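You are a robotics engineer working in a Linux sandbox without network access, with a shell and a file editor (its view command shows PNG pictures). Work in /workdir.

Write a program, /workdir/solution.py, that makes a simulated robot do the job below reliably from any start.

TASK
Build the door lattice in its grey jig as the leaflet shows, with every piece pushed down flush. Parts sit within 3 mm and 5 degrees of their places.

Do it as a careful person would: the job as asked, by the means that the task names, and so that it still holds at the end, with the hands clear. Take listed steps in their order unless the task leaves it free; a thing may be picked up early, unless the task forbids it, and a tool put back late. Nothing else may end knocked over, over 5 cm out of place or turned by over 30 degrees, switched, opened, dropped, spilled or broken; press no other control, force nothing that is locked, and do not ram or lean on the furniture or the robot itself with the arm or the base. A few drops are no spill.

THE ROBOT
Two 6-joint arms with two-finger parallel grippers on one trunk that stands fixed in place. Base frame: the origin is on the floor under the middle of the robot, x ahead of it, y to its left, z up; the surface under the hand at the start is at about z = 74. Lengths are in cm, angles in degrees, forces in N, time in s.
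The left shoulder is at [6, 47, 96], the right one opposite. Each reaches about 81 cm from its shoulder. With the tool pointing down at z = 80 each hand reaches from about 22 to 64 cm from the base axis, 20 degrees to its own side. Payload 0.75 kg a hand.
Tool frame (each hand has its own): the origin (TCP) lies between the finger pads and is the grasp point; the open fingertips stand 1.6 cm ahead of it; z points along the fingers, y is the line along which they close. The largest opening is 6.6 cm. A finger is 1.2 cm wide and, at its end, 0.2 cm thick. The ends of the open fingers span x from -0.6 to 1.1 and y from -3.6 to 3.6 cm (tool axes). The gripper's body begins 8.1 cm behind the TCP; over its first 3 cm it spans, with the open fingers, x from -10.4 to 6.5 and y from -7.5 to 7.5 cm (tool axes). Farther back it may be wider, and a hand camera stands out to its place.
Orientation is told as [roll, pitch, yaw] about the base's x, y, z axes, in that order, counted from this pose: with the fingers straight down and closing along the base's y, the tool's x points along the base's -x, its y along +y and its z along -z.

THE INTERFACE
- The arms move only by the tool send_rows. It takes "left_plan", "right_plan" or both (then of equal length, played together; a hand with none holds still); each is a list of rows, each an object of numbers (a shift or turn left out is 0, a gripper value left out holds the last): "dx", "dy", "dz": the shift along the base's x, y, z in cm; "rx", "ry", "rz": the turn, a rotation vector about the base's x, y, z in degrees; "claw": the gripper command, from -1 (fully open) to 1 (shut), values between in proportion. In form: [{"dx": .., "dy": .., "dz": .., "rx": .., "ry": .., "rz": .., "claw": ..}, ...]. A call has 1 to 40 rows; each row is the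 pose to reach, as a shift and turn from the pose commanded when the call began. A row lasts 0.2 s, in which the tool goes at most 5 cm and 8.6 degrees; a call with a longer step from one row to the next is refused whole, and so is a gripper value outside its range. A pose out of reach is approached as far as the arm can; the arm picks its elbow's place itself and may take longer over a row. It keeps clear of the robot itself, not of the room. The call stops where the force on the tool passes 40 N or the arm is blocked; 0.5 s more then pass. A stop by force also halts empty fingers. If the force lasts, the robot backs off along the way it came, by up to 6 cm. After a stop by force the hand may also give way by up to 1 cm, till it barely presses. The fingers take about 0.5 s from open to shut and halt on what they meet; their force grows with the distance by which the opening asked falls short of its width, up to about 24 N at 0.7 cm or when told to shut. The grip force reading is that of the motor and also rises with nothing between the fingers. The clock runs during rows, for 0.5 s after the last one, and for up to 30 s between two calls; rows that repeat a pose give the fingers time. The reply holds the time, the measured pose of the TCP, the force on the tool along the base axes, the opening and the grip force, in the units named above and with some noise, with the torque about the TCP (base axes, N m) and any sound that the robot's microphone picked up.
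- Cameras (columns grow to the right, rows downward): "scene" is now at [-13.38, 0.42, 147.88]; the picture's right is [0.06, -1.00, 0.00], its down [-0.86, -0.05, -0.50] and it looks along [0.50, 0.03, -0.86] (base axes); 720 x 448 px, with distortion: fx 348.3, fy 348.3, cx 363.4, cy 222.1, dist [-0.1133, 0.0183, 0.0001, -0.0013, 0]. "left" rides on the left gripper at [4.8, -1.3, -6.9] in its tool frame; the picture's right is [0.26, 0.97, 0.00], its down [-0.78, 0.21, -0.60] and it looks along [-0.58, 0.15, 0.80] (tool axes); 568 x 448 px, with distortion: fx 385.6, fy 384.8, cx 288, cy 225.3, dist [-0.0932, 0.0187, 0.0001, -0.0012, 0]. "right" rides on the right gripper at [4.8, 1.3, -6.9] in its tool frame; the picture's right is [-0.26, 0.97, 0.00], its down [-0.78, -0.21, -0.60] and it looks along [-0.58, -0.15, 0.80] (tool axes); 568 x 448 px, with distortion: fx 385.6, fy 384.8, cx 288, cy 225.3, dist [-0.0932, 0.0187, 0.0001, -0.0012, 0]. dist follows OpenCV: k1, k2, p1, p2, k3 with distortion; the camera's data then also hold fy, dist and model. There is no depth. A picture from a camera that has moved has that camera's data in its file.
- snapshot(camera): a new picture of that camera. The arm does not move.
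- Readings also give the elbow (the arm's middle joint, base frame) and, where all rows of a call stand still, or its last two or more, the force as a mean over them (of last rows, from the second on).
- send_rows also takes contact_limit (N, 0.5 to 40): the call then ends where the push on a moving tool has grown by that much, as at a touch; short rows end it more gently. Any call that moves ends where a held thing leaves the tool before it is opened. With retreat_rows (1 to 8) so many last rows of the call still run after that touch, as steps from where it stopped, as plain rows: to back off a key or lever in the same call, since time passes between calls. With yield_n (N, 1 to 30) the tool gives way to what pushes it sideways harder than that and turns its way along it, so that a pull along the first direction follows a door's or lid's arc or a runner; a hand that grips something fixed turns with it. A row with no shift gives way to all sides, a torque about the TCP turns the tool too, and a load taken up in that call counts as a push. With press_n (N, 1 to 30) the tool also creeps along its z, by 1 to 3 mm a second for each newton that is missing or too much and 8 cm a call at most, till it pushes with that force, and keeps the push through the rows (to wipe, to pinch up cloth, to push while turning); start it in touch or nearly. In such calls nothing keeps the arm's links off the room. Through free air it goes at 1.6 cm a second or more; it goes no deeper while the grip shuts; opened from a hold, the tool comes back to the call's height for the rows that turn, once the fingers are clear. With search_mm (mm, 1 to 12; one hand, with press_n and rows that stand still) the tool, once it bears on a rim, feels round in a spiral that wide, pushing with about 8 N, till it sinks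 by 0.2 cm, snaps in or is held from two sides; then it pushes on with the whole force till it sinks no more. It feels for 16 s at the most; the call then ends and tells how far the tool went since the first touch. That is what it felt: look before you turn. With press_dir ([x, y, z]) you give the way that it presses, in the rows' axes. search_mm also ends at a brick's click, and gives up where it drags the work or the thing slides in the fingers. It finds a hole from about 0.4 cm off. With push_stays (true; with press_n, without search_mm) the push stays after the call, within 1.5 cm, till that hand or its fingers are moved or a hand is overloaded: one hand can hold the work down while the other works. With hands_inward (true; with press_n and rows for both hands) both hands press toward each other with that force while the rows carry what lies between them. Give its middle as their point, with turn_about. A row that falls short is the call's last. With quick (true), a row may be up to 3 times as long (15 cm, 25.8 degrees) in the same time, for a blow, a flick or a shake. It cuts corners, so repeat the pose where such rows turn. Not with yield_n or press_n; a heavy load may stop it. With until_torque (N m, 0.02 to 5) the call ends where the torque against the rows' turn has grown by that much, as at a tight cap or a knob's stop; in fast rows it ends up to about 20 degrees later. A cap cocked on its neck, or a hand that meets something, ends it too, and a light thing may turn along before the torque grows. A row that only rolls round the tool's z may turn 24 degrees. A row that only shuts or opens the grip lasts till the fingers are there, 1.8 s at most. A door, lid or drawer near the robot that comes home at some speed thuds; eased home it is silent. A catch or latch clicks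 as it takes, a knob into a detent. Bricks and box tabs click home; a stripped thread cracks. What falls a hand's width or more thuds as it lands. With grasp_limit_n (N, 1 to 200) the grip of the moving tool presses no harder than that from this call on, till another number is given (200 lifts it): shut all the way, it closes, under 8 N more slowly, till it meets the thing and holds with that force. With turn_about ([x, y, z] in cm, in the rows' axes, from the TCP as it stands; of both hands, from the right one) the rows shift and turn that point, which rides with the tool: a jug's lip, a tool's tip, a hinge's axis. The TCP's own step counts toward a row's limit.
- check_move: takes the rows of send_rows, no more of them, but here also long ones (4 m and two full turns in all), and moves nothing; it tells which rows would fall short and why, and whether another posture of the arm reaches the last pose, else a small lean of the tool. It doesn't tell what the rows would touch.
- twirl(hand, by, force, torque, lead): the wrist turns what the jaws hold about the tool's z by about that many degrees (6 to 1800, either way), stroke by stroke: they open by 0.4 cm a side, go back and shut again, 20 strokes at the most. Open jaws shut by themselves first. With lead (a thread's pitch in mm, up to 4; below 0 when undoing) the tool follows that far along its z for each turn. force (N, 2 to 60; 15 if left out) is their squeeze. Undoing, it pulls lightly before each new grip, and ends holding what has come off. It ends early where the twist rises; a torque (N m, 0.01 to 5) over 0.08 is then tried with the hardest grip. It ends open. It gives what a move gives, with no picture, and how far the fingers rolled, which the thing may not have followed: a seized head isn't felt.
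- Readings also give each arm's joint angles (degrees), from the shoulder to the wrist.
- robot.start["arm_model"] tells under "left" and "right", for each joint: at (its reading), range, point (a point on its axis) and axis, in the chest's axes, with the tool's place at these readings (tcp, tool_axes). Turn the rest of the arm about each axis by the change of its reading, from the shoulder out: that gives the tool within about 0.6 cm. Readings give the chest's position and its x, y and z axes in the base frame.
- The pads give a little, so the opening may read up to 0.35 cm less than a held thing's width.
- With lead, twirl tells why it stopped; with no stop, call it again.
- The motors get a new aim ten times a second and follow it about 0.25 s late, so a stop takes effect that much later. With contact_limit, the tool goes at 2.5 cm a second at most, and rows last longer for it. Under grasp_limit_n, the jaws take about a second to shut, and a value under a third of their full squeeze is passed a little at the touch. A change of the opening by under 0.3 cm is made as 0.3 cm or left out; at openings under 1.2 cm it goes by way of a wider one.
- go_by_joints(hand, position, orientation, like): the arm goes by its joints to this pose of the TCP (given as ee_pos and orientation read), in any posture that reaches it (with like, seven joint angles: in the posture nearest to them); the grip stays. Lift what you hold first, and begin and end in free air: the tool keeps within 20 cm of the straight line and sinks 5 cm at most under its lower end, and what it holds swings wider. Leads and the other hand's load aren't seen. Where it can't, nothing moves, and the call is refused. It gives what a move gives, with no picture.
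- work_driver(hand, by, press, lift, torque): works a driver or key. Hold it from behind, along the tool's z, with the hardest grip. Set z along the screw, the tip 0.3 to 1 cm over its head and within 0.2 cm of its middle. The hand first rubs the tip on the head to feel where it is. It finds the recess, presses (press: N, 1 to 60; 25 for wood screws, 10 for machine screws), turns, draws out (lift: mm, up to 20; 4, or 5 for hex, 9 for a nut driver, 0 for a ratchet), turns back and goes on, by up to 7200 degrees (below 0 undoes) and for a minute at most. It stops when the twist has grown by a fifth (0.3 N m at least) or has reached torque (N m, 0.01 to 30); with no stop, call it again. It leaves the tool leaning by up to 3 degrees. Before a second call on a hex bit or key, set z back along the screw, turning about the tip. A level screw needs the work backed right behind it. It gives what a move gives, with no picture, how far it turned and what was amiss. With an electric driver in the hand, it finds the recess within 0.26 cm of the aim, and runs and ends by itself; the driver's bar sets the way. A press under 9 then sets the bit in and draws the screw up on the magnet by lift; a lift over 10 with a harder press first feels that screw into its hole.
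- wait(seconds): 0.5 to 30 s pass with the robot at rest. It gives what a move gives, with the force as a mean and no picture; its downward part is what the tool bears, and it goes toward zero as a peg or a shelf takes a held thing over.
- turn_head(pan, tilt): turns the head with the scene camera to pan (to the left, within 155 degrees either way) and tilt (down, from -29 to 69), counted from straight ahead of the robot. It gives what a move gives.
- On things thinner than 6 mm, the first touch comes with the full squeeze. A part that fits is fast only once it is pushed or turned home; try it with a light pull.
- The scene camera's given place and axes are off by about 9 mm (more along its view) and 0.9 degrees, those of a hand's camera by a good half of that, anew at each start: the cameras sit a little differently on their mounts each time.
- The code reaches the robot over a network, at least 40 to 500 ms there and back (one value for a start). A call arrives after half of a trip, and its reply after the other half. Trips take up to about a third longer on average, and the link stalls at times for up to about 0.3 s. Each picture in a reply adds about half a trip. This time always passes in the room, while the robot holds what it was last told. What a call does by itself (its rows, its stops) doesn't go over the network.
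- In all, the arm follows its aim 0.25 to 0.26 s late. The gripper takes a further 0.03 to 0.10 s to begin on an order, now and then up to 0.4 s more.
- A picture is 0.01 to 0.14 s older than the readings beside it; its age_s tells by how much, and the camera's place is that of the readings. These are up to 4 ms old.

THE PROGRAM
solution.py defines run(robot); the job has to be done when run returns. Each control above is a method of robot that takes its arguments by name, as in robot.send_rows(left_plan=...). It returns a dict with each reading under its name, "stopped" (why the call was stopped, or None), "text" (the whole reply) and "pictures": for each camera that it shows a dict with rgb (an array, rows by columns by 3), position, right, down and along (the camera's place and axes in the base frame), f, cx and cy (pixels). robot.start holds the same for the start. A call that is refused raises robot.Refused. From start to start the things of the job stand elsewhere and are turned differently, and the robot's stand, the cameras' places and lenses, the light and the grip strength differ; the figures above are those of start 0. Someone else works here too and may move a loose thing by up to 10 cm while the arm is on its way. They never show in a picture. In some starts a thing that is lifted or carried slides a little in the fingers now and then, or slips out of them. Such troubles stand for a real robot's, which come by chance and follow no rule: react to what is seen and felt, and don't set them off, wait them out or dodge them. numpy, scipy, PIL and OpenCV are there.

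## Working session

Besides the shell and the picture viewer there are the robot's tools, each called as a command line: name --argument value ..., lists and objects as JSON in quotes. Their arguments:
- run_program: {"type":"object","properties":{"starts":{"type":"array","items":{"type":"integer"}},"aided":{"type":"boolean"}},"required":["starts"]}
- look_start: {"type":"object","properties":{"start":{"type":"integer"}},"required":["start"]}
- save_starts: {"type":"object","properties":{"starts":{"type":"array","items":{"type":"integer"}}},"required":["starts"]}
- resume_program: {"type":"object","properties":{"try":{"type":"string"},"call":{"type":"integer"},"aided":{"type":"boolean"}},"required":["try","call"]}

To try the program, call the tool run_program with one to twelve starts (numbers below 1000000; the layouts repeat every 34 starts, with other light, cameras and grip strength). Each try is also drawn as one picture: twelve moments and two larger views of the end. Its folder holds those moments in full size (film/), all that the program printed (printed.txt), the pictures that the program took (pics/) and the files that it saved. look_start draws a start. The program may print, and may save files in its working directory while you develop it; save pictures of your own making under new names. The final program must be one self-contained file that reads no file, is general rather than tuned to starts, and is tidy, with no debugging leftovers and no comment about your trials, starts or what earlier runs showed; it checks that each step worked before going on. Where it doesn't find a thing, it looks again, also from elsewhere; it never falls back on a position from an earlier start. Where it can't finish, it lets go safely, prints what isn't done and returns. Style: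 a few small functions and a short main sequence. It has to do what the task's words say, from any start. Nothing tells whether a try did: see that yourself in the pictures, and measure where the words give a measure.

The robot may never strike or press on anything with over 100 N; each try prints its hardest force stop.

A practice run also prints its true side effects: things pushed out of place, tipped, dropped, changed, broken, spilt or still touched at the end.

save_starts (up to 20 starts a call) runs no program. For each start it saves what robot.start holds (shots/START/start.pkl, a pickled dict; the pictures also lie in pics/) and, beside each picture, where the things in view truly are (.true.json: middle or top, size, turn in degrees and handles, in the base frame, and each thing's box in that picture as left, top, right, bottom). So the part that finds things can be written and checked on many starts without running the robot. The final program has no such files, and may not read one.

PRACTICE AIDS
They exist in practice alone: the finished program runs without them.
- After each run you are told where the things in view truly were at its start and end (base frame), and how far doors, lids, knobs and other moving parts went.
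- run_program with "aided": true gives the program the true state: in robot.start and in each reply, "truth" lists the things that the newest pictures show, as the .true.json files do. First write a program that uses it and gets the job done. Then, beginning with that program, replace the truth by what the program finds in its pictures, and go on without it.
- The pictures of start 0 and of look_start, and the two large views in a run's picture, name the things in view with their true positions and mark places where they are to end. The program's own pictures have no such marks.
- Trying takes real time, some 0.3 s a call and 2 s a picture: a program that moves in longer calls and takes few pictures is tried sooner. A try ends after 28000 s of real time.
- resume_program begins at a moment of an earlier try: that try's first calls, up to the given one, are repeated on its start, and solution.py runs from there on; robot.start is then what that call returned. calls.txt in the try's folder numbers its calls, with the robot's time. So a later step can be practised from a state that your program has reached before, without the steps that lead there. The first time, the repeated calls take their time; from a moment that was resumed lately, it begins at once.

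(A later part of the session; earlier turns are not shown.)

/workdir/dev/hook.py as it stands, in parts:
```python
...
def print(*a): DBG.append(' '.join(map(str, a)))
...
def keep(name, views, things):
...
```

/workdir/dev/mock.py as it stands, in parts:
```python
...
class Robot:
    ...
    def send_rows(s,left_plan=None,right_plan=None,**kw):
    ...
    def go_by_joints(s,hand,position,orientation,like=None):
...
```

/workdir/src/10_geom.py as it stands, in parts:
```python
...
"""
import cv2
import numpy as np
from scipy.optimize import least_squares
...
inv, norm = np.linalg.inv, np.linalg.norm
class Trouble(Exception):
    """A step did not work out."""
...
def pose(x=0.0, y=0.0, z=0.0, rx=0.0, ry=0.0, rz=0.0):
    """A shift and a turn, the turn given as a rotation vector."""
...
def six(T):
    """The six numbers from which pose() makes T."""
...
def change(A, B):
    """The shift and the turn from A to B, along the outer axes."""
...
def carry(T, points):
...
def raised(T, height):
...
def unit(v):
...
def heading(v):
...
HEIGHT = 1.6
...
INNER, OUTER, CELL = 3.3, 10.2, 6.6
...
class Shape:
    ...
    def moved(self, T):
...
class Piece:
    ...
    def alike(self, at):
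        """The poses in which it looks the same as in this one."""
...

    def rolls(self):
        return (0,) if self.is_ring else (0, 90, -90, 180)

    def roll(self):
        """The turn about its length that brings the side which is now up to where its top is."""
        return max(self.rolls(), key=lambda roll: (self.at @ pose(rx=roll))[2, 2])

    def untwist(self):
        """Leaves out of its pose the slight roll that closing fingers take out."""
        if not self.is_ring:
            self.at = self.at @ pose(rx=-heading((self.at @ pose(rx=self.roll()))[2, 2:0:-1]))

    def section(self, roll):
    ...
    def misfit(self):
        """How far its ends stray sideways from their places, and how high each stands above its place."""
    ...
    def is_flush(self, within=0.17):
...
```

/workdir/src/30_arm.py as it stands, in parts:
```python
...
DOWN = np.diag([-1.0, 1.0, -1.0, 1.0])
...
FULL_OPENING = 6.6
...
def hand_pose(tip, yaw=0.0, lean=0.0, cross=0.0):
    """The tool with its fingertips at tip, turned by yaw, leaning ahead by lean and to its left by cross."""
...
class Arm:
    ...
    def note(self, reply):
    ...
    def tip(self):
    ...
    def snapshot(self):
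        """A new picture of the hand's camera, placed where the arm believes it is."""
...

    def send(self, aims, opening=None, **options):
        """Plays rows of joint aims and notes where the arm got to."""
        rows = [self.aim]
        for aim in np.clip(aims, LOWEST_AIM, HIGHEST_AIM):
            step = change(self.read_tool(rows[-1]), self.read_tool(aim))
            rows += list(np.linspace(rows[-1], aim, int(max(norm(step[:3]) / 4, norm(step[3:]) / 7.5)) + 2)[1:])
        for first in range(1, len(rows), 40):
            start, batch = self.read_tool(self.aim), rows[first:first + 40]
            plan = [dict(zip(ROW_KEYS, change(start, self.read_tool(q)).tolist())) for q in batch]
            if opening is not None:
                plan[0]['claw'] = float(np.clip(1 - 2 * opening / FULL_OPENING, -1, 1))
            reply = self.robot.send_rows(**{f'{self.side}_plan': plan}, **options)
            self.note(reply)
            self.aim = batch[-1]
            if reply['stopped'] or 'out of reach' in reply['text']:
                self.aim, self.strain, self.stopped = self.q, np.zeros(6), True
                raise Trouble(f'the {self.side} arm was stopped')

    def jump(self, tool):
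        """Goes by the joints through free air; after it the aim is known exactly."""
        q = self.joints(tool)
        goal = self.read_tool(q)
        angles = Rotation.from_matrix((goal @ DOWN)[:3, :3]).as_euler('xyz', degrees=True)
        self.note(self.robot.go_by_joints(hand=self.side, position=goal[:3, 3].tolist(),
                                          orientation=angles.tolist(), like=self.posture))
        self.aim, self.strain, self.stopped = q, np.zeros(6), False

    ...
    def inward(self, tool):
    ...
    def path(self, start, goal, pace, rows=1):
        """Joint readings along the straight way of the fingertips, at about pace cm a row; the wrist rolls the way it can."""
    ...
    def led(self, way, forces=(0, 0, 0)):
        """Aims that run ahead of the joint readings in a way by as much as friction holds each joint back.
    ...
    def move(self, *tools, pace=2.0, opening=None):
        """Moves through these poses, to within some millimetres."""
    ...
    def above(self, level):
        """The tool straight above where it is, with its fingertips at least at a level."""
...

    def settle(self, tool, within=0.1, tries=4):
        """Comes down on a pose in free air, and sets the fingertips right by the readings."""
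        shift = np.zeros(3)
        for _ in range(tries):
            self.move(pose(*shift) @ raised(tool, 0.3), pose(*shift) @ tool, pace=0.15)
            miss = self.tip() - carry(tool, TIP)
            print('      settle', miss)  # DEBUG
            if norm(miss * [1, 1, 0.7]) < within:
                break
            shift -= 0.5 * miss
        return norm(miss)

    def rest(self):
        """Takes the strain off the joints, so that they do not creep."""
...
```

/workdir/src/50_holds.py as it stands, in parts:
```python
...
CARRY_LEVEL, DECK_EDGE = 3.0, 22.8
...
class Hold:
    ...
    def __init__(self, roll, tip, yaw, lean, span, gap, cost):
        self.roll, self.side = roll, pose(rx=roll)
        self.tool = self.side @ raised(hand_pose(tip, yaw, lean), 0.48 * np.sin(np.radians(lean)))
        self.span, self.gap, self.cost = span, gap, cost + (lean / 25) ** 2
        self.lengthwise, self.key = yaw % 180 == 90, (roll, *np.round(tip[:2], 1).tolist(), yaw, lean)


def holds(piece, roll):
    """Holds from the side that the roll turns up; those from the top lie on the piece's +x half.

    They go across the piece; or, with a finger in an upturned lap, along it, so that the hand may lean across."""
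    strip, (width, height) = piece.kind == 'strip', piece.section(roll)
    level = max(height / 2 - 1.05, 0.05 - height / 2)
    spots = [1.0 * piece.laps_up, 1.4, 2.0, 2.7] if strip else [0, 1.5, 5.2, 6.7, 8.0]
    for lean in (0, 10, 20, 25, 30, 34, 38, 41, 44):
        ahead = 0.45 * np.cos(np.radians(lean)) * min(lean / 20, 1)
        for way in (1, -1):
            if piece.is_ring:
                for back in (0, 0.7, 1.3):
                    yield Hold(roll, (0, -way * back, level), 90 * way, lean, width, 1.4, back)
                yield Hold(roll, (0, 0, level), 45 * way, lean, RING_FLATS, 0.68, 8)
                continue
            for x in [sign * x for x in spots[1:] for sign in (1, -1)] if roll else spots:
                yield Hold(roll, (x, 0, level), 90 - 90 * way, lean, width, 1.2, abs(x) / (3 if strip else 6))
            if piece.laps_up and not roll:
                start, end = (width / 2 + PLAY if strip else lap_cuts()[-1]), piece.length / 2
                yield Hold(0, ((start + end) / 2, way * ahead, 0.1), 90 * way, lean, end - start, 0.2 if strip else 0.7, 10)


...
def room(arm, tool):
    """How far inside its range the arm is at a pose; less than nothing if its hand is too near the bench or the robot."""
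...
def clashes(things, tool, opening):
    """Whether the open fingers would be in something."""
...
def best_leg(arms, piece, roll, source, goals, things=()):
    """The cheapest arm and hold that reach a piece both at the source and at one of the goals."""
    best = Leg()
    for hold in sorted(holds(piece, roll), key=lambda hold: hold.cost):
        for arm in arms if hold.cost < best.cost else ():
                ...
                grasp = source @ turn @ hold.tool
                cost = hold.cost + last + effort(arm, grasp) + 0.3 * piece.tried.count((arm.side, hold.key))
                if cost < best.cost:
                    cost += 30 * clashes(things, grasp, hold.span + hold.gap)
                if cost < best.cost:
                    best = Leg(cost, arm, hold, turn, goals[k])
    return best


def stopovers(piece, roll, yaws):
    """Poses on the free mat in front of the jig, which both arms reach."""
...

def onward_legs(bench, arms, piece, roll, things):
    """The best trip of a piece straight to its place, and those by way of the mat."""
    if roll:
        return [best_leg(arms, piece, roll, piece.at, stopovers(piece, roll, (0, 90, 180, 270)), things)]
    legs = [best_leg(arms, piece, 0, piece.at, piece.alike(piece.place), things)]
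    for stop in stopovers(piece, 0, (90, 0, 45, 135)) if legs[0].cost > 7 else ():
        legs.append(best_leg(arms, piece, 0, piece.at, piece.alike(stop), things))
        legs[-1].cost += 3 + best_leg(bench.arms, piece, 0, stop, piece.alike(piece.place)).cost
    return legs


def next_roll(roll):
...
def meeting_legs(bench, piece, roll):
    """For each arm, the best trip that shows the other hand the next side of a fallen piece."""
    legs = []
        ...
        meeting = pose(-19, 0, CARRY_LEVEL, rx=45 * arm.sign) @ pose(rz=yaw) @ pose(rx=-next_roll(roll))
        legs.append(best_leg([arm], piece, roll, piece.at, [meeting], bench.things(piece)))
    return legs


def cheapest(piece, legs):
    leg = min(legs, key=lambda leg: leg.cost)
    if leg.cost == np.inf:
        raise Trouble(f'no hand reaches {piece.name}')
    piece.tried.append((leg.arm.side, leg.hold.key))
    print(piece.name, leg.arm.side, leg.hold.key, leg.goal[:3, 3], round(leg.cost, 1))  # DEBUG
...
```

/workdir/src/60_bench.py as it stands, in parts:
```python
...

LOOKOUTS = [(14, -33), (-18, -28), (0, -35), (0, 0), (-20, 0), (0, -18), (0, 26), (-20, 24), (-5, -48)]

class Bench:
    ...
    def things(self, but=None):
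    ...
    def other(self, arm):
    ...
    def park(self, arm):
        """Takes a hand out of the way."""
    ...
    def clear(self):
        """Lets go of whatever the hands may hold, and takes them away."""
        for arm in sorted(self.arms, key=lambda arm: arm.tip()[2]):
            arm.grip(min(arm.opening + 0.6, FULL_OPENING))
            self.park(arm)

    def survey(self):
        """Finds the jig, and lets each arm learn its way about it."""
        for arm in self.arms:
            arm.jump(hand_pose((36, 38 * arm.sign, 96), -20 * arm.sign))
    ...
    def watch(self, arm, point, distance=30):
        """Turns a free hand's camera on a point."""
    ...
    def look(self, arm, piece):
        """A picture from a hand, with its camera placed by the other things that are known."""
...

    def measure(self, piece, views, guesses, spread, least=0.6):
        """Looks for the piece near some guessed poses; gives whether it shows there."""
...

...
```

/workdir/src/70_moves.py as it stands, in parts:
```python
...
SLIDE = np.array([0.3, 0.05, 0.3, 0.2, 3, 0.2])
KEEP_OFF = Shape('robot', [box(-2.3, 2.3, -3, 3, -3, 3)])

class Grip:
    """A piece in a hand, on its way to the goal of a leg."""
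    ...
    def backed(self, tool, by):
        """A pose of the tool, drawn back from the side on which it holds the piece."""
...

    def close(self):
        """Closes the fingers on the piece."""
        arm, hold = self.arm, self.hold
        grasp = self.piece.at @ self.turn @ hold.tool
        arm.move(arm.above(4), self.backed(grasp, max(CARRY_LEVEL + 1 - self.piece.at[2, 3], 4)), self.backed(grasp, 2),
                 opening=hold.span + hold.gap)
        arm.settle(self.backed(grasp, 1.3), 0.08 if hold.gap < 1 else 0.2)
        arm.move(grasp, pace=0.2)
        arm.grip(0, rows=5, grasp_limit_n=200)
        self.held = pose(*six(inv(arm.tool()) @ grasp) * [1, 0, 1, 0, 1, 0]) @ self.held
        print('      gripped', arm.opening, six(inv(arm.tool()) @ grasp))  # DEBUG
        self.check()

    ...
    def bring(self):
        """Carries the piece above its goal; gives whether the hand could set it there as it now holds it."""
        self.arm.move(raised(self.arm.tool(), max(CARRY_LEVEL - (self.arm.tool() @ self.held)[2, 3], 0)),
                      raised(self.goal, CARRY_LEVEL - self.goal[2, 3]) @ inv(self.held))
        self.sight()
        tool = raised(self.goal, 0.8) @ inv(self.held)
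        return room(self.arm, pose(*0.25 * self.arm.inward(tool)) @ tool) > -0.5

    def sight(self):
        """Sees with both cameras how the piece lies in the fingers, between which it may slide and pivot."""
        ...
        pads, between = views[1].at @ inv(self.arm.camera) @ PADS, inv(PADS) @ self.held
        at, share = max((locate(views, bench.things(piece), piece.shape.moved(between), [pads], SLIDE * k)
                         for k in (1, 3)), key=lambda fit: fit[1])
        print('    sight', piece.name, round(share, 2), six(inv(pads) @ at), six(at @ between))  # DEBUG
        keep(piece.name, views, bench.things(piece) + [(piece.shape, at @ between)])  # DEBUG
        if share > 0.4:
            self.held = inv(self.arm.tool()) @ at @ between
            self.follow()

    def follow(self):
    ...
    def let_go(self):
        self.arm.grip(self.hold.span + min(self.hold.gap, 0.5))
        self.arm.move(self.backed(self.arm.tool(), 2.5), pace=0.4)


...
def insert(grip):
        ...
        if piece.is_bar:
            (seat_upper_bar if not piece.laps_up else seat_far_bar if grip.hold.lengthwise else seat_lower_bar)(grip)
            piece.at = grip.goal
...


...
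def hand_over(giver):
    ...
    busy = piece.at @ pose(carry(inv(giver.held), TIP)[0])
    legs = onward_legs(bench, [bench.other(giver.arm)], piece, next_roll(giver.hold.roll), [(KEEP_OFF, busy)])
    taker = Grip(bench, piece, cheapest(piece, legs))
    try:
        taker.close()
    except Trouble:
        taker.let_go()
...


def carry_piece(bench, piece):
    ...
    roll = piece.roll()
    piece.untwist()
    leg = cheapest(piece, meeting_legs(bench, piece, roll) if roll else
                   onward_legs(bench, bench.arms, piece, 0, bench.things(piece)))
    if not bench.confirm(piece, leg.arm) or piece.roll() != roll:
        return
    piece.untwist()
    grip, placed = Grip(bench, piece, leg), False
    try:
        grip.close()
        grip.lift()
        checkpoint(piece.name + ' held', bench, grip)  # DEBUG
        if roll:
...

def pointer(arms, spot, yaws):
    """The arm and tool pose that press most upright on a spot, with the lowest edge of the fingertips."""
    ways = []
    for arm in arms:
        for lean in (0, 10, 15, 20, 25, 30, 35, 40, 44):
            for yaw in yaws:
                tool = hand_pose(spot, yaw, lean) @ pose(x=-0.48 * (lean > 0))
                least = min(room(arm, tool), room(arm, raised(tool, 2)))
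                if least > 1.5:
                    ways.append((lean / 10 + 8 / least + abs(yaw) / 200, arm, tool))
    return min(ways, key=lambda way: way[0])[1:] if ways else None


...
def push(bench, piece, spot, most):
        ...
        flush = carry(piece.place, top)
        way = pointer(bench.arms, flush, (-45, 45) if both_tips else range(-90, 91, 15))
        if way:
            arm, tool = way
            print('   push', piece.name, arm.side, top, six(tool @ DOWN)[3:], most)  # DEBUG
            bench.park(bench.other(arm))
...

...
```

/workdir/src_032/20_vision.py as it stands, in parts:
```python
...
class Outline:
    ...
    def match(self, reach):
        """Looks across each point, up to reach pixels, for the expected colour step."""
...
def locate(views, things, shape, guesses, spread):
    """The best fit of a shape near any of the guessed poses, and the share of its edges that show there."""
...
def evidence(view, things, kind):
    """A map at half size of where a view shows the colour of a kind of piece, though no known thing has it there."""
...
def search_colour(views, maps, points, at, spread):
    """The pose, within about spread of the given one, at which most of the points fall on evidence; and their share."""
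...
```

```bash
cd /workdir && cat > dev/k6.py <<'E'
# lengthwise strip grips
import sys,re,glob
for f in sorted(glob.glob(f'/workdir/runs/{sys.argv[1]}_*/dbg.txt')):
    L=open(f).read().split('\n')
    for i,l in enumerate(L):
        if re.match(r'strip \d (left|right) \(0, 2\.2',l):
            print(f.split('/')[-2],l[:45])
            for m in L[i+1:i+22]:
                if m.startswith(('      settle','      gripped','    sight','strip','   STOP')) or (m.startswith('    measure')): print('     ',re.sub(' +',' ',m)[:120])
                if m.startswith(('    sight','strip')): break
E
python3 dev/k6.py 037
```

```text
037_start11 strip 1 left (0, 2.2, 0.3, 90, 41) [ 6.6  6.6
       measure strip 1 1.0 [-0. -0.02 0. -0.01 -0.04 -0.1 ] [ -17.61 -3.17 -1.35 -0.09 -0.06 -107.04]
       settle [ 0.12 -0.13 0.29]
       settle [ 0.08 0.11 -0.18]
       settle [-0.02 -0.2 0.16]
       settle [-0.02 -0.06 0.11]
       gripped 3.78 [ 0.25 0.08 -0. -0.16 0.25 -0.04]
       sight strip 1 0.89 [-0.23 -0.02 0.03 0.04 -1.26 -0.08] [ 6.91 6.66 3.02 0.45 -1.39 -135.15]
037_start11 strip 2 right (0, 2.2, -0.4, -90, 30) [ 6.6 -
       measure strip 2 0.95 [ 0. -0.01 -0. -0.02 0.03 0.09] [ -7.7 -21.21 -1. -0.02 0.03 0.09]
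       settle [ 0.26 -0.02 0.28]
       settle [-0.23 0.02 -0.08]
       settle [0.08 0.12 0.05]
       settle [ 0.02 -0.19 0.04]
       gripped 3.78 [ 0.03 0.07 0.02 -0.16 0.2 0.09]
       sight strip 2 0.94 [-0.13 0.02 -0.02 0.09 -1.35 0.11] [ 6.41 -6.55 3.06 -0.72 -1.45 135. ]
037_start12 strip 2 right (0, 2.2, -0.4, -90, 25) [ 6.6 -
       measure strip 2 0.95 [ 0.01 -0. -0. -0.01 0.06 0.03] [ -7.69 -21.2 -1. -0.01 0.06 0.03]
       settle [-0.01 0.03 0.03]
       gripped 3.76 [-0.08 -0.08 0.02 0.39 -0.02 -0.15]
       sight strip 2 0.93 [-0.02 0. -0.04 0.14 -2.28 -0.19] [ 6.66 -6.63 3.07 -1.14 -2.7 135.31]
037_start13 strip 2 right (0, 2.2, -0.4, -90, 30) [ 6.6 -
       measure strip 2 0.95 [ 0. -0.01 -0. -0.02 0.02 0.07] [ -7.7 -21.2 -1. -0.02 0.02 0.07]
       settle [0.02 0.07 0.08]
       settle [-0.12 -0.06 0.07]
       settle [-0.02 -0.06 -0.01]
       STOP 766 stopped in row 1 (right hand): the force on the tool passed its limit at 40 N (the readings are from after the
      strip 2: the right arm was stopped
037_start13 strip 2 right (0, 2.2, -0.4, -90, 25) [ 6.6 -
       measure strip 2 0.99 [-0. 0.02 -0. -0.01 0.03 0.04] [ -7.64 -21.19 -1.01 -0.01 0.02 -0.11]
       settle [-0.05 -0.12 -0.14]
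       settle [0.02 0.11 0.01]
       settle [0.01 0.06 0.2 ]
       settle [-0.18 0.03 -0.03]
       gripped 3.78 [ 0.08 -0.04 -0.03 0.42 -0.09 -0.32]
       sight strip 2 0.87 [-0.09 0.01 -0.04 0.13 -1.71 -0.31] [ 6.79 -6.42 3.04 -1.07 -1.52 135.62]
037_start14 strip 2 right (0, 2.2, -0.4, -90, 25) [ 6.6 -
       measure strip 2 0.95 [ 0.01 0.01 -0. -0.02 -0.01 -0.09] [ -7.69 -21.19 -1. -0.02 -0.01 -0.09]
       settle [-0.13 0.05 -0.1 ]
       settle [ 0.17 -0.05 0.13]
       settle [-0.13 -0.14 -0.15]
       settle [0.16 0.06 0.15]
       gripped 0.0 [-0.09 -0.1 0.06 0.08 -0.09 0.09]
      strip 2: strip 2 is not in the fingers
037_start14 strip 2 right (0, 2.2, -0.4, -90, 25) [ 6.6 -
       measure strip 2 0.97 [ 0.01 0.03 -0. -0.01 0.01 -0.04] [ -7.62 -21.22 -1. -0.01 0.13 -0.44]
       settle [0.01 0.11 0. ]
       settle [0. 0.06 0.01]
       gripped 3.67 [ 0.29 -0.07 -0.08 0.42 0.27 0.21]
       STOP 738 stopped in row 3 (right hand): the held thing left the tool; the commanded pose is now the measured one
      strip 2: the right arm was stopped
037_start14 strip 2 right (0, 2.2, -0.4, -90, 30) [ 6.6 -
       measure strip 2 0.96 [ 0.01 0.03 -0. -0.01 0. -0.07] [ -7.65 -21.19 -1. -0.01 0.12 -0.14]
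       settle [-0.01 0.01 0.07]
       gripped 0.0 [ 0.16 -0.15 0.01 0.28 0.32 0.24]
      strip 2: strip 2 is not in the fingers
037_start14 strip 2 right (0, 2.2, 0.4, 90, 30) [ 6.6 -6.
       measure strip 2 0.97 [ 0.01 0.02 0. -0.04 -0.01 -0.07] [ -7.62 -21.17 -1. -0.04 0.08 -0.52]
       settle [-0.01 0.09 0.05]
       settle [-0.02 0.07 0.08]
       settle [0.2 0.05 0.24]
       settle [-0.17 -0.12 -0.17]
       gripped 3.78 [ 0.06 -0.19 -0.05 0.37 0.29 0.3 ]
      strip 2: strip 2 is not in the fingers
037_start15 strip 1 left (0, 2.2, 0.4, 90, 38) [ 6.6  6.6
       measure strip 1 1.0 [ 0.1 -0.03 -0. 0.07 0. -0.08] [-20.03 -0.1 -1.3 0.06 -0.05 -90.08]
       settle [-0.06 0.15 0.1 ]
       settle [-0.04 0.05 0.04]
       gripped 3.78 [ 0.1 0.09 0.05 -0.08 0.05 0.07]
       sight strip 1 0.84 [-0.13 -0.02 0.16 -0.11 -0.43 0.16] [ 6.86 6.76 3.03 0.2 -0.62 -135.1 ]
037_start15 strip 1 left (0, 2.2, 0.4, 90, 38) [ 6.6  6.6
       measure strip 1 1.0 [-0.03 0.09 -0. 0.01 0.02 -0.4 ] [ -19.91 -0.04 -1.3 0.03 -0. -135.4 ]
       settle [-0.02 0.08 0.04]
       settle [-0.01 -0.05 0.02]
       gripped 3.78 [ 0.1 0.1 0.05 -0.3 0.18 -0.24]
       sight strip 1 0.83 [-0.15 -0.02 0.18 0. -0.36 0.01] [ 6.82 6.61 2.98 0.21 -0.48 -135.29]
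037_start15 strip 1 left (0, 2.2, 0.3, 90, 41) [ 6.6  6.6
       measure strip 1 1.0 [-0.13 0.02 -0. 0.01 0.02 0.36] [ -19.89 0.08 -1.3 0.03 -0. -134.64]
       settle [-0.08 -0.04 -0.03]
       settle [ 0.02 -0.01 0.27]
       settle [ 0. 0.23 -0.17]
       settle [ 0.02 -0. -0.03]
       gripped 3.78 [ 0.04 0.18 0.13 -0.19 -0.05 -0.34]
       sight strip 1 0.92 [-0.11 0. 0. 0.09 -2.25 -0.3 ] [ 6.69 6.78 3.19 0.3 -2.26 -134.9 ]
037_start15 strip 2 right (0, 2.2, -0.4, -90, 30) [ 6.6 -
       measure strip 2 0.94 [-0. -0.01 -0. -0.02 0.01 -0.05] [ -7.7 -21.2 -1. -0.02 0.01 -0.05]
       settle [-0.11 -0.09 0.08]
       settle [0.03 0.09 0.08]
       settle [ 0.04 0.09 -0.04]
       settle [ 0.07 -0. 0.09]
       gripped 3.78 [-0.01 -0. 0.04 0.22 -0.03 -0.31]
      strip 2: strip 2 is not in the fingers
037_start8 strip 2 right (0, 2.2, -0.4, -90, 30) [ 6.6 -
       measure strip 2 0.95 [-0. -0.01 -0. -0.01 0.02 0.07] [ -7.7 -21.2 -1. -0.01 0.02 0.07]
       settle [-0.2 -0.04 -0.05]
       settle [-0.01 0.03 0.08]
       gripped 3.78 [ 0.03 -0.01 -0.02 0.32 0.22 0.13]
      strip 2: strip 2 is not in the fingers
037_start8 strip 2 right (0, 2.2, -0.4, -90, 30) [ 6.6 -
       measure strip 2 0.99 [-0.01 -0.02 -0. 0.05 0.01 0.01] [ 5.64 -8.16 1.52 0.12 0.15 -41.55]
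       settle [0.11 0.05 0.18]
       settle [-0.15 0.02 -0.1 ]
       settle [ 0.07 -0.05 0.05]
       settle [0.11 0.1 0.19]
       gripped 3.78 [ 0.13 -0.03 0.07 0.04 0.16 0.26]
       sight strip 2 0.91 [-0.02 0.01 0.02 0.31 -1.6 0.1 ] [ 6.36 -6.61 2.95 -0.81 -1.4 134.92]
037_start9 strip 2 right (0, 2.2, -0.4, -90, 30) [ 6.6 -
       measure strip 2 0.95 [-0. -0. -0. -0.01 0.03 0.04] [ -7.7 -21.2 -1. -0.01 0.03 0.04]
       settle [0.02 0.04 0.05]
       gripped 3.78 [ 0.12 0.08 -0.05 -0.02 0.28 0.05]
       sight strip 2 0.91 [-0.05 0.01 -0.04 0.01 -2.41 -0.07] [ 6.56 -6.59 2.92 -1.8 -2.47 134.74]
```

```bash
cd /workdir && cp -r src src_037 && python3 - <<'E'
import re
def sub(f,a,b,n=1):
    s=open(f).read(); assert s.count(a)>=1,(f,a); assert n!=1 or s.count(a)==1,(f,a,s.count(a)); open(f,'w').write(s.replace(a,b))
G,A,H,B,M,N='src/10_geom.py','src/30_arm.py','src/50_holds.py','src/60_bench.py','src/70_moves.py','src/80_main.py'
sub(G,'''    def rolls(self):
        return (0,) if self.is_ring else (0, 90, -90, 180)

    def roll(self):
        """The turn about its length that brings the side which is now up to where its top is."""
        return max(self.rolls(), key=lambda roll: (self.at @ pose(rx=roll))[2, 2])

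    def untwist(self):
        """Leaves out of its pose the slight roll that closing fingers take out."""
        if not self.is_ring:
            self.at = self.at @ pose(rx=-heading((self.at @ pose(rx=self.roll()))[2, 2:0:-1]))
''','''    def roll(self):
        """The turn about its length that brings the side which is now up to where its top is; to lean is to lie."""
        return max((0,) if self.is_ring else (0, 90, -90, 180),
                   key=lambda roll: (self.at @ pose(rx=roll))[2, 2] + 0.4 * (roll % 180 > 0))

    def untwisted(self):
        """Its pose without the roll that closing fingers take out."""
        return self.at if self.is_ring else self.at @ pose(rx=-heading((self.at @ pose(rx=self.roll()))[2, 2:0:-1]))
''')
# arm
sub(A,'''            reply = self.robot.send_rows(**{f'{self.side}_plan': plan}, **options)
            self.note(reply)
''','''            reply = self.order('send_rows', **{f'{self.side}_plan': plan}, **options)
''')
sub(A,'''        self.note(self.robot.go_by_joints(hand=self.side, position=goal[:3, 3].tolist(),
                                          orientation=angles.tolist(), like=self.posture))
''','''        self.order('go_by_joints', hand=self.side, position=goal[:3, 3].tolist(), orientation=angles.tolist(), like=self.posture)
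''')
sub(A,'''    def send(self, aims, opening=None, **options):''','''    def order(self, control, **arguments):
        try:
            reply = getattr(self.robot, control)(**arguments)
        except self.robot.Refused as refusal:
            raise Trouble(f'the {self.side} arm refused: {refusal}')
        self.note(reply)
        return reply

    def send(self, aims, opening=None, **options):''')
sub(A,'''    def settle(self, tool, within=0.1, tries=4):
        """Comes down on a pose in free air, and sets the fingertips right by the readings."""''','''    def settle(self, tool, within, tries=4):
        """Comes down on a pose in free air, and sets the fingertips right to within so much along the tool's axes."""''')
sub(A,'''            if norm(miss * [1, 1, 0.7]) < within:
                break
            shift -= 0.5 * miss
        return norm(miss)
''','''            if norm(miss @ tool[:3, :3] / within * [1, 1, 0.7]) < 1:
                break
            shift -= 0.5 * miss
''')
# holds
sub(H,'''end - start, 0.2 if strip else 0.7, 10)''','''end - start, 0.5 if strip else 0.7, 10)''')
sub(H,'''        self.lengthwise, self.key = yaw % 180 == 90, (roll, *np.round(tip[:2], 1).tolist(), yaw, lean)
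''','''        self.in_lap, self.key = yaw % 180 == 90 and tip[0] > 0, (roll, *np.round(tip[:2], 1).tolist(), yaw, lean)
''')
sub(H,'''    if roll:
        return [best_leg(arms, piece, roll, piece.at, stopovers(piece, roll, (0, 90, 180, 270)), things)]
    legs = [best_leg(arms, piece, 0, piece.at, piece.alike(piece.place), things)]
    for stop in stopovers(piece, 0, (90, 0, 45, 135)) if legs[0].cost > 7 else ():
        legs.append(best_leg(arms, piece, 0, piece.at, piece.alike(stop), things))
''','''    if roll:
        return [best_leg(arms, piece, roll, source, stopovers(piece, roll, (0, 90, 180, 270)), things)]
    legs = [best_leg(arms, piece, 0, source, piece.alike(piece.place), things)]
    for stop in stopovers(piece, 0, (90, 0, 45, 135)) if legs[0].cost > 7 else ():
        legs.append(best_leg(arms, piece, 0, source, piece.alike(stop), things))
''')
sub(H,'def onward_legs(bench, arms, piece, roll, things):','def onward_legs(bench, arms, piece, roll, source, things):')
sub(H,"legs.append(best_leg([arm], piece, roll, piece.at, [meeting], bench.things(piece)))","legs.append(best_leg([arm], piece, roll, piece.untwisted(), [meeting], bench.things(piece)))")
sub(H,'''                if cost < best.cost:
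                    cost += 30 * clashes(things, grasp, hold.span + hold.gap)
                if cost < best.cost:
''','''                if cost < best.cost and not clashes(things, grasp, hold.span + hold.gap):
''')
sub(H,'''    leg = min(legs, key=lambda leg: leg.cost)
    if leg.cost == np.inf:
        raise Trouble(f'no hand reaches {piece.name}')
''','''    """The best of some legs, or None if none of them will do."""
    leg = min(legs, key=lambda leg: leg.cost)
    if leg.cost == np.inf:
        return None
''')
# bench
sub(B,'''LOOKOUTS = [''','''SURE = 0.77
LOOKOUTS = [''')
sub(B,'''        for arm in sorted(self.arms, key=lambda arm: arm.tip()[2]):
            arm.grip(min(arm.opening + 0.6, FULL_OPENING))
            self.park(arm)
''','''        for arm in sorted(self.arms, key=lambda arm: arm.tip()[2]):
            for _ in range(3):
                with suppress(Trouble):
                    arm.grip(min(arm.opening + 0.6, FULL_OPENING))
                    self.park(arm)
                    break
''')
sub(G,'import cv2\n','from contextlib import suppress\n\nimport cv2\n')
s=open(B).read(); i=s.index('    def measure(')
s=s[:i]+'''    def measure(self, piece, views, guesses, spread, least=SURE):
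        """Looks for the piece near some guessed poses; gives the share of its edges that show, or 0 if too few do."""
        at, share = locate(views, self.things(piece), piece.shape, guesses, spread)
        print('    measure', piece.name, round(share, 2), six(inv(guesses[0]) @ at), six(at))  # DEBUG
        keep(piece.name, views, self.things(piece) + [(piece.shape, at)])  # DEBUG
        if share <= least:
            return 0
        piece.at = at
        return share

    def confirm(self, piece, arm):
        """Makes sure, from close by, that the piece still lies where it did."""
        self.park(self.other(arm))
        self.watch(arm, piece.at[:3, 3], 24 if piece.is_bar else 18)
        guesses = [piece.at @ pose(rx=roll) for roll in ((0, 180) if piece.strayed else (0,))]
        least = 0.45 if piece.strayed else 0.7
        piece.lost = not self.measure(piece, [self.look(arm, piece)], guesses, piece.spread(0.3, 0.2, 0.02), least)
        piece.strayed = False
        return not piece.lost

    def inspect(self, piece):
        """Sees how the piece sits in its place."""
        views = self.views(piece, piece.place[:3, 3])
        guesses = [raised(piece.place, height) for height in (0, 0.45, 0.9, 1.35)] + [piece.at]
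        piece.lost = not (self.measure(piece, views, guesses, piece.spread(0.2, 0.1, 0.35)) or
                          self.measure(piece, views, guesses, piece.spread(0.6, 0.5, 0.5)))
        if not piece.lost and piece.is_flush():
            piece.at = raised(piece.place, max(piece.misfit()[1].mean(), 0))

    def seek(self, piece, x, y):
        """Seeks the piece's colour around a point; gives the views, and the poses in which it may lie there."""
        for _ in range(2):
            views = self.views(piece, np.array([x, y, -0.5]))
            maps = [evidence(view, self.things(piece), piece.kind) for view in views]
            at, score = search_colour(views, maps, piece.core, pose(x, y, -0.5), np.array([8, 8, 1, 3, 4, 60]))
            print('    seek', piece.name, round(x, 1), round(y, 1), round(score, 2), six(at))  # DEBUG
            if score < 0.4:
                return views, []
            if norm(at[:2, 3] - (x, y)) < 5:
                break
            x, y = at[:2, 3]
        rolls = (0,) if piece.is_ring else range(0, 360, 90 if piece.is_bar else 45)
        return views, [at @ pose(along, rx=roll) for roll in rolls for along in ((-1.5, 0, 1.5) if piece.is_bar else (0,))]

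    def find(self, piece):
        """Looks for a piece where it was last known to be, then around there, then all over the mat."""
        last, spread = piece.at[:2, 3], piece.spread(0.6, 0.5, 0.5)
        below = pose(*last, -0.9, rz=heading(piece.at[:2, 0]))
        best = self.measure(piece, self.views(piece, below[:3, 3]), [below, piece.at], spread, 0.6)
        for x, y in [last, *LOOKOUTS]:
            if best > SURE:
                break
            views, guesses = self.seek(piece, x, y)
            if guesses:
                best = self.measure(piece, views, guesses, spread, best or 0.55) or best
        piece.lost, piece.strayed = not best, not piece.is_ring
        if piece.lost:
            raise Trouble(f'{piece.name} is nowhere to be seen')
'''
open(B,'w').write(s)
# moves
sub(M,'''        arm, hold = self.arm, self.hold
        grasp = self.piece.at @ self.turn @ hold.tool
        arm.move(arm.above(4), self.backed(grasp, max(CARRY_LEVEL + 1 - self.piece.at[2, 3], 4)), self.backed(grasp, 2),
                 opening=hold.span + hold.gap)
        arm.settle(self.backed(grasp, 1.3), 0.08 if hold.gap < 1 else 0.2)
        arm.move(grasp, pace=0.2)
''','''        arm, hold = self.arm, self.hold
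        grasp = source @ self.turn @ hold.tool
        arm.move(arm.above(4), self.backed(grasp, max(CARRY_LEVEL + 1 - source[2, 3], 4)), self.backed(grasp, 2),
                 opening=hold.span + hold.gap)
        arm.settle(self.backed(grasp, 1.3), 0.2)
        if hold.in_lap:
            grasp = self.thread(grasp)
        else:
            arm.move(grasp, pace=0.2)
''')
sub(M,'''    def close(self):
        """Closes the fingers on the piece."""''','''    def thread(self, grasp):
        """Leads a finger into the lap, as the hand's camera shows it, on the slant of the finger's back; gives the grasp."""
        arm, piece = self.arm, self.piece
        arm.rest()
        view = arm.snapshot()  # DEBUG
        at, share = locate([view], self.bench.things(piece), piece.shape, [piece.at], piece.spread(0.2, 0.12, 0.12))
        print('    thread', piece.name, round(share, 2), six(inv(piece.at) @ at), six(at))  # DEBUG
        keep(piece.name, [view], self.bench.things(piece) + [(piece.shape, at)])  # DEBUG
        outward, lap = (grasp @ self.held)[:3, 0], carry(grasp @ self.held, (0 if piece.kind == 'strip' else OUTER, 0, 0))
        if share > 0.55:
            grasp = pose(*outward * (outward @ (carry(at @ inv(piece.at), lap) - lap))) @ grasp
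        entry = pose(*0.05 * outward) @ grasp
        arm.settle(self.backed(entry, 1.1), (0.25, 0.08, 0.2), tries=7)
        arm.move(self.backed(entry, 0.45), pose(*0.15 * outward) @ grasp, pace=0.15)
        print('      threaded', six(inv(arm.tool()) @ grasp), arm.opening)  # DEBUG
        return grasp

    def close(self, source):
        """Closes the fingers on the piece."""''')
sub(M,'''        self.arm.move(raised(self.arm.tool(), max(CARRY_LEVEL - (self.arm.tool() @ self.held)[2, 3], 0)),
                      raised(self.goal, CARRY_LEVEL - self.goal[2, 3]) @ inv(self.held))
        self.sight()
        tool = raised(self.goal, 0.8) @ inv(self.held)
        return room(self.arm, pose(*0.25 * self.arm.inward(tool)) @ tool) > -0.5
''','''        arm, above = self.arm, raised(self.goal, CARRY_LEVEL - self.goal[2, 3]) @ inv(self.held)
        extra = 0 if norm(change(arm.tool(), above)[:2]) < 1.5 else 3 if self.piece.is_bar else 1
        arm.move(raised(arm.tool(), max(CARRY_LEVEL + extra - (arm.tool() @ self.held)[2, 3], 0)), raised(above, extra), above)
        if not self.sight() and self.piece.is_bar:
            return False
        tool = raised(self.goal, 0.8) @ inv(self.held)
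        return room(arm, pose(*0.25 * arm.inward(tool)) @ tool) > -0.5
''')
sub(M,'''        at, share = max((locate(views, bench.things(piece), piece.shape.moved(between), [pads], SLIDE * k)
                         for k in (1, 3)), key=lambda fit: fit[1])
''','''        at, share = max((locate(views, bench.things(piece), piece.shape.moved(between), [pads], SLIDE * k)
                         for k in (1, 3)), key=lambda fit: fit[1])
        seen = share > (0.52 if piece.is_bar else 0.4)
''')
sub(M,'''        if share > 0.4:
            self.held = inv(self.arm.tool()) @ at @ between
            self.follow()
''','''        if seen:
            self.held = inv(self.arm.tool()) @ at @ between
            self.follow()
        return seen
''')
sub(M,"self.arm.grip(self.hold.span + min(self.hold.gap, 0.5))","self.arm.grip(self.hold.span + (0.2 if self.hold.gap < 0.6 else 0.5))")
sub(M,"grip.hold.lengthwise","grip.hold.in_lap")
sub(M,'''    legs = onward_legs(bench, [bench.other(giver.arm)], piece, next_roll(giver.hold.roll), [(KEEP_OFF, busy)])
    taker = Grip(bench, piece, cheapest(piece, legs))
    try:
        taker.close()
''','''    leg = cheapest(piece, onward_legs(bench, [bench.other(giver.arm)], piece, next_roll(giver.hold.roll), piece.at,
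                                      [(KEEP_OFF, busy)]))
    if not leg:
        raise Trouble(f'the other hand does not reach {piece.name}')
    taker = Grip(bench, piece, leg)
    try:
        taker.close(piece.at)
''')
sub(M,'''    piece.untwist()
    leg = cheapest(piece, meeting_legs(bench, piece, roll) if roll else
                   onward_legs(bench, bench.arms, piece, 0, bench.things(piece)))
    if not bench.confirm(piece, leg.arm) or piece.roll() != roll:
        return
    piece.untwist()
    grip, placed = Grip(bench, piece, leg), False
    try:
        grip.close()
''','''    leg = cheapest(piece, meeting_legs(bench, piece, roll) if roll else
                   onward_legs(bench, bench.arms, piece, 0, piece.untwisted(), bench.things(piece)))
    if not leg:
        return drag(bench, piece)
    if not bench.confirm(piece, leg.arm) or piece.roll() != roll:
        return
    grip, placed = Grip(bench, piece, leg), False
    try:
        grip.close(piece.untwisted())
''')
sub(M,'''def pointer(arms, spot, yaws):
    """The arm and tool pose that press most upright on a spot, with the lowest edge of the fingertips."""
    ways = []
    for arm in arms:
        for lean in (0, 10, 15, 20, 25, 30, 35, 40, 44):
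            for yaw in yaws:
                tool = hand_pose(spot, yaw, lean) @ pose(x=-0.48 * (lean > 0))
                least = min(room(arm, tool), room(arm, raised(tool, 2)))
                if least > 1.5:
                    ways.append((lean / 10 + 8 / least + abs(yaw) / 200, arm, tool))
    return min(ways, key=lambda way: way[0])[1:] if ways else None
''','''def pointers(arms, spot, yaws):
    """The arms and tool poses that press on a spot with the lowest edge of the fingertips, the most upright first."""
    ways = []
    for arm in arms:
        for lean in (0, 10, 15, 20, 25, 30, 35, 40, 44):
            for yaw in yaws:
                tool = hand_pose(spot, yaw, lean) @ pose(x=-0.48 * (lean > 0))
                least = min(room(arm, tool), room(arm, raised(tool, 2)))
                if least > 1.5:
                    ways.append((lean / 10 + 8 / least + abs(yaw) / 200, arm, tool))
    return [way[1:] for way in sorted(ways, key=lambda way: way[0])]


def drag(bench, piece):
    """Where the fingers cannot get round a piece, their tips draw it by its top toward the free mat."""
    x, y, _ = piece.at[:3, 3]
    in_jig = max(abs(x), abs(y)) < 13
    way = 3 * unit(np.array([-8 - x, -y, 0])) if in_jig else np.array([min((-12 if piece.is_bar else -19) - x, -4), 0, 0])
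    top = np.abs(piece.at[2, 1:3]) @ (0 if piece.is_ring else piece.width, HEIGHT) / 2
    spots = sorted(carry(piece.at, piece.core[2::4] if piece.is_ring else piece.core[[2, 4, 9, 11]]), key=lambda spot: -spot @ way)
    for share in (1, 0.5, 0.25):
        for spot in spots:
            for arm, tool in pointers(bench.arms, spot + (0, 0, top), range(-90, 91, 30)):
                steps = [pose(*k * way) @ tool for k in np.linspace(0, share, 9)]
                if all(room(arm, step) > 0 and not clashes(bench.things(piece), step, 0.3) for step in steps):
                    print(piece.name, arm.side, 'drag', spot + (0, 0, top), share * way, six(tool @ DOWN)[3:], 0)  # DEBUG
                    bench.park(bench.other(arm))
                    arm.move(arm.above(4), raised(tool, 4), raised(tool, 1.5), opening=0)
                    arm.settle(raised(tool, 0.5), 0.12)
                    arm.send(arm.led(arm.path(arm.tool(), tool, 0.1, 5), (0, 0, -DRAG_PRESS)))
                    print('      dragging', change(tool, arm.tool()))  # DEBUG
                    arm.send(arm.led(arm.path(tool, steps[-1], 0.4), (0, 0, -DRAG_PRESS)))
                    print('      dragged', change(steps[-1], arm.tool()))  # DEBUG
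                    arm.move(raised(arm.tool(), 3), pace=0.5)
                    piece.at, piece.lost = pose(*share * way) @ piece.at, True
                    return
    raise Trouble(f'no hand reaches {piece.name}')
''')
sub(M,'''        way = pointer(bench.arms, flush, (-45, 45) if both_tips else range(-90, 91, 15))
        if way:
            arm, tool = way
''','''        for arm, tool in pointers(bench.arms, flush, (-45, 45) if both_tips else range(-90, 91, 15)):
''')
sub(M,"KEEP_OFF = ","DRAG_PRESS = 4.0\nKEEP_OFF = ")
E
grep -n "lengthwise\|untwist()\|\.rolls()" src/*.py; grep -n "settle(" src/*.py
```

```text
src/30_arm.py:214:    def settle(self, tool, within, tries=4):
src/70_moves.py:35:        arm.settle(self.backed(entry, 1.1), (0.25, 0.08, 0.2), tries=7)
src/70_moves.py:46:        arm.settle(self.backed(grasp, 1.3), 0.2)
src/70_moves.py:120:        self.arm.settle(self.tool(), 0.15)
src/70_moves.py:324:                    arm.settle(raised(tool, 0.5), 0.12)
src/70_moves.py:338:    arm.settle(raised(tool, height + 0.5), 0.12)
```

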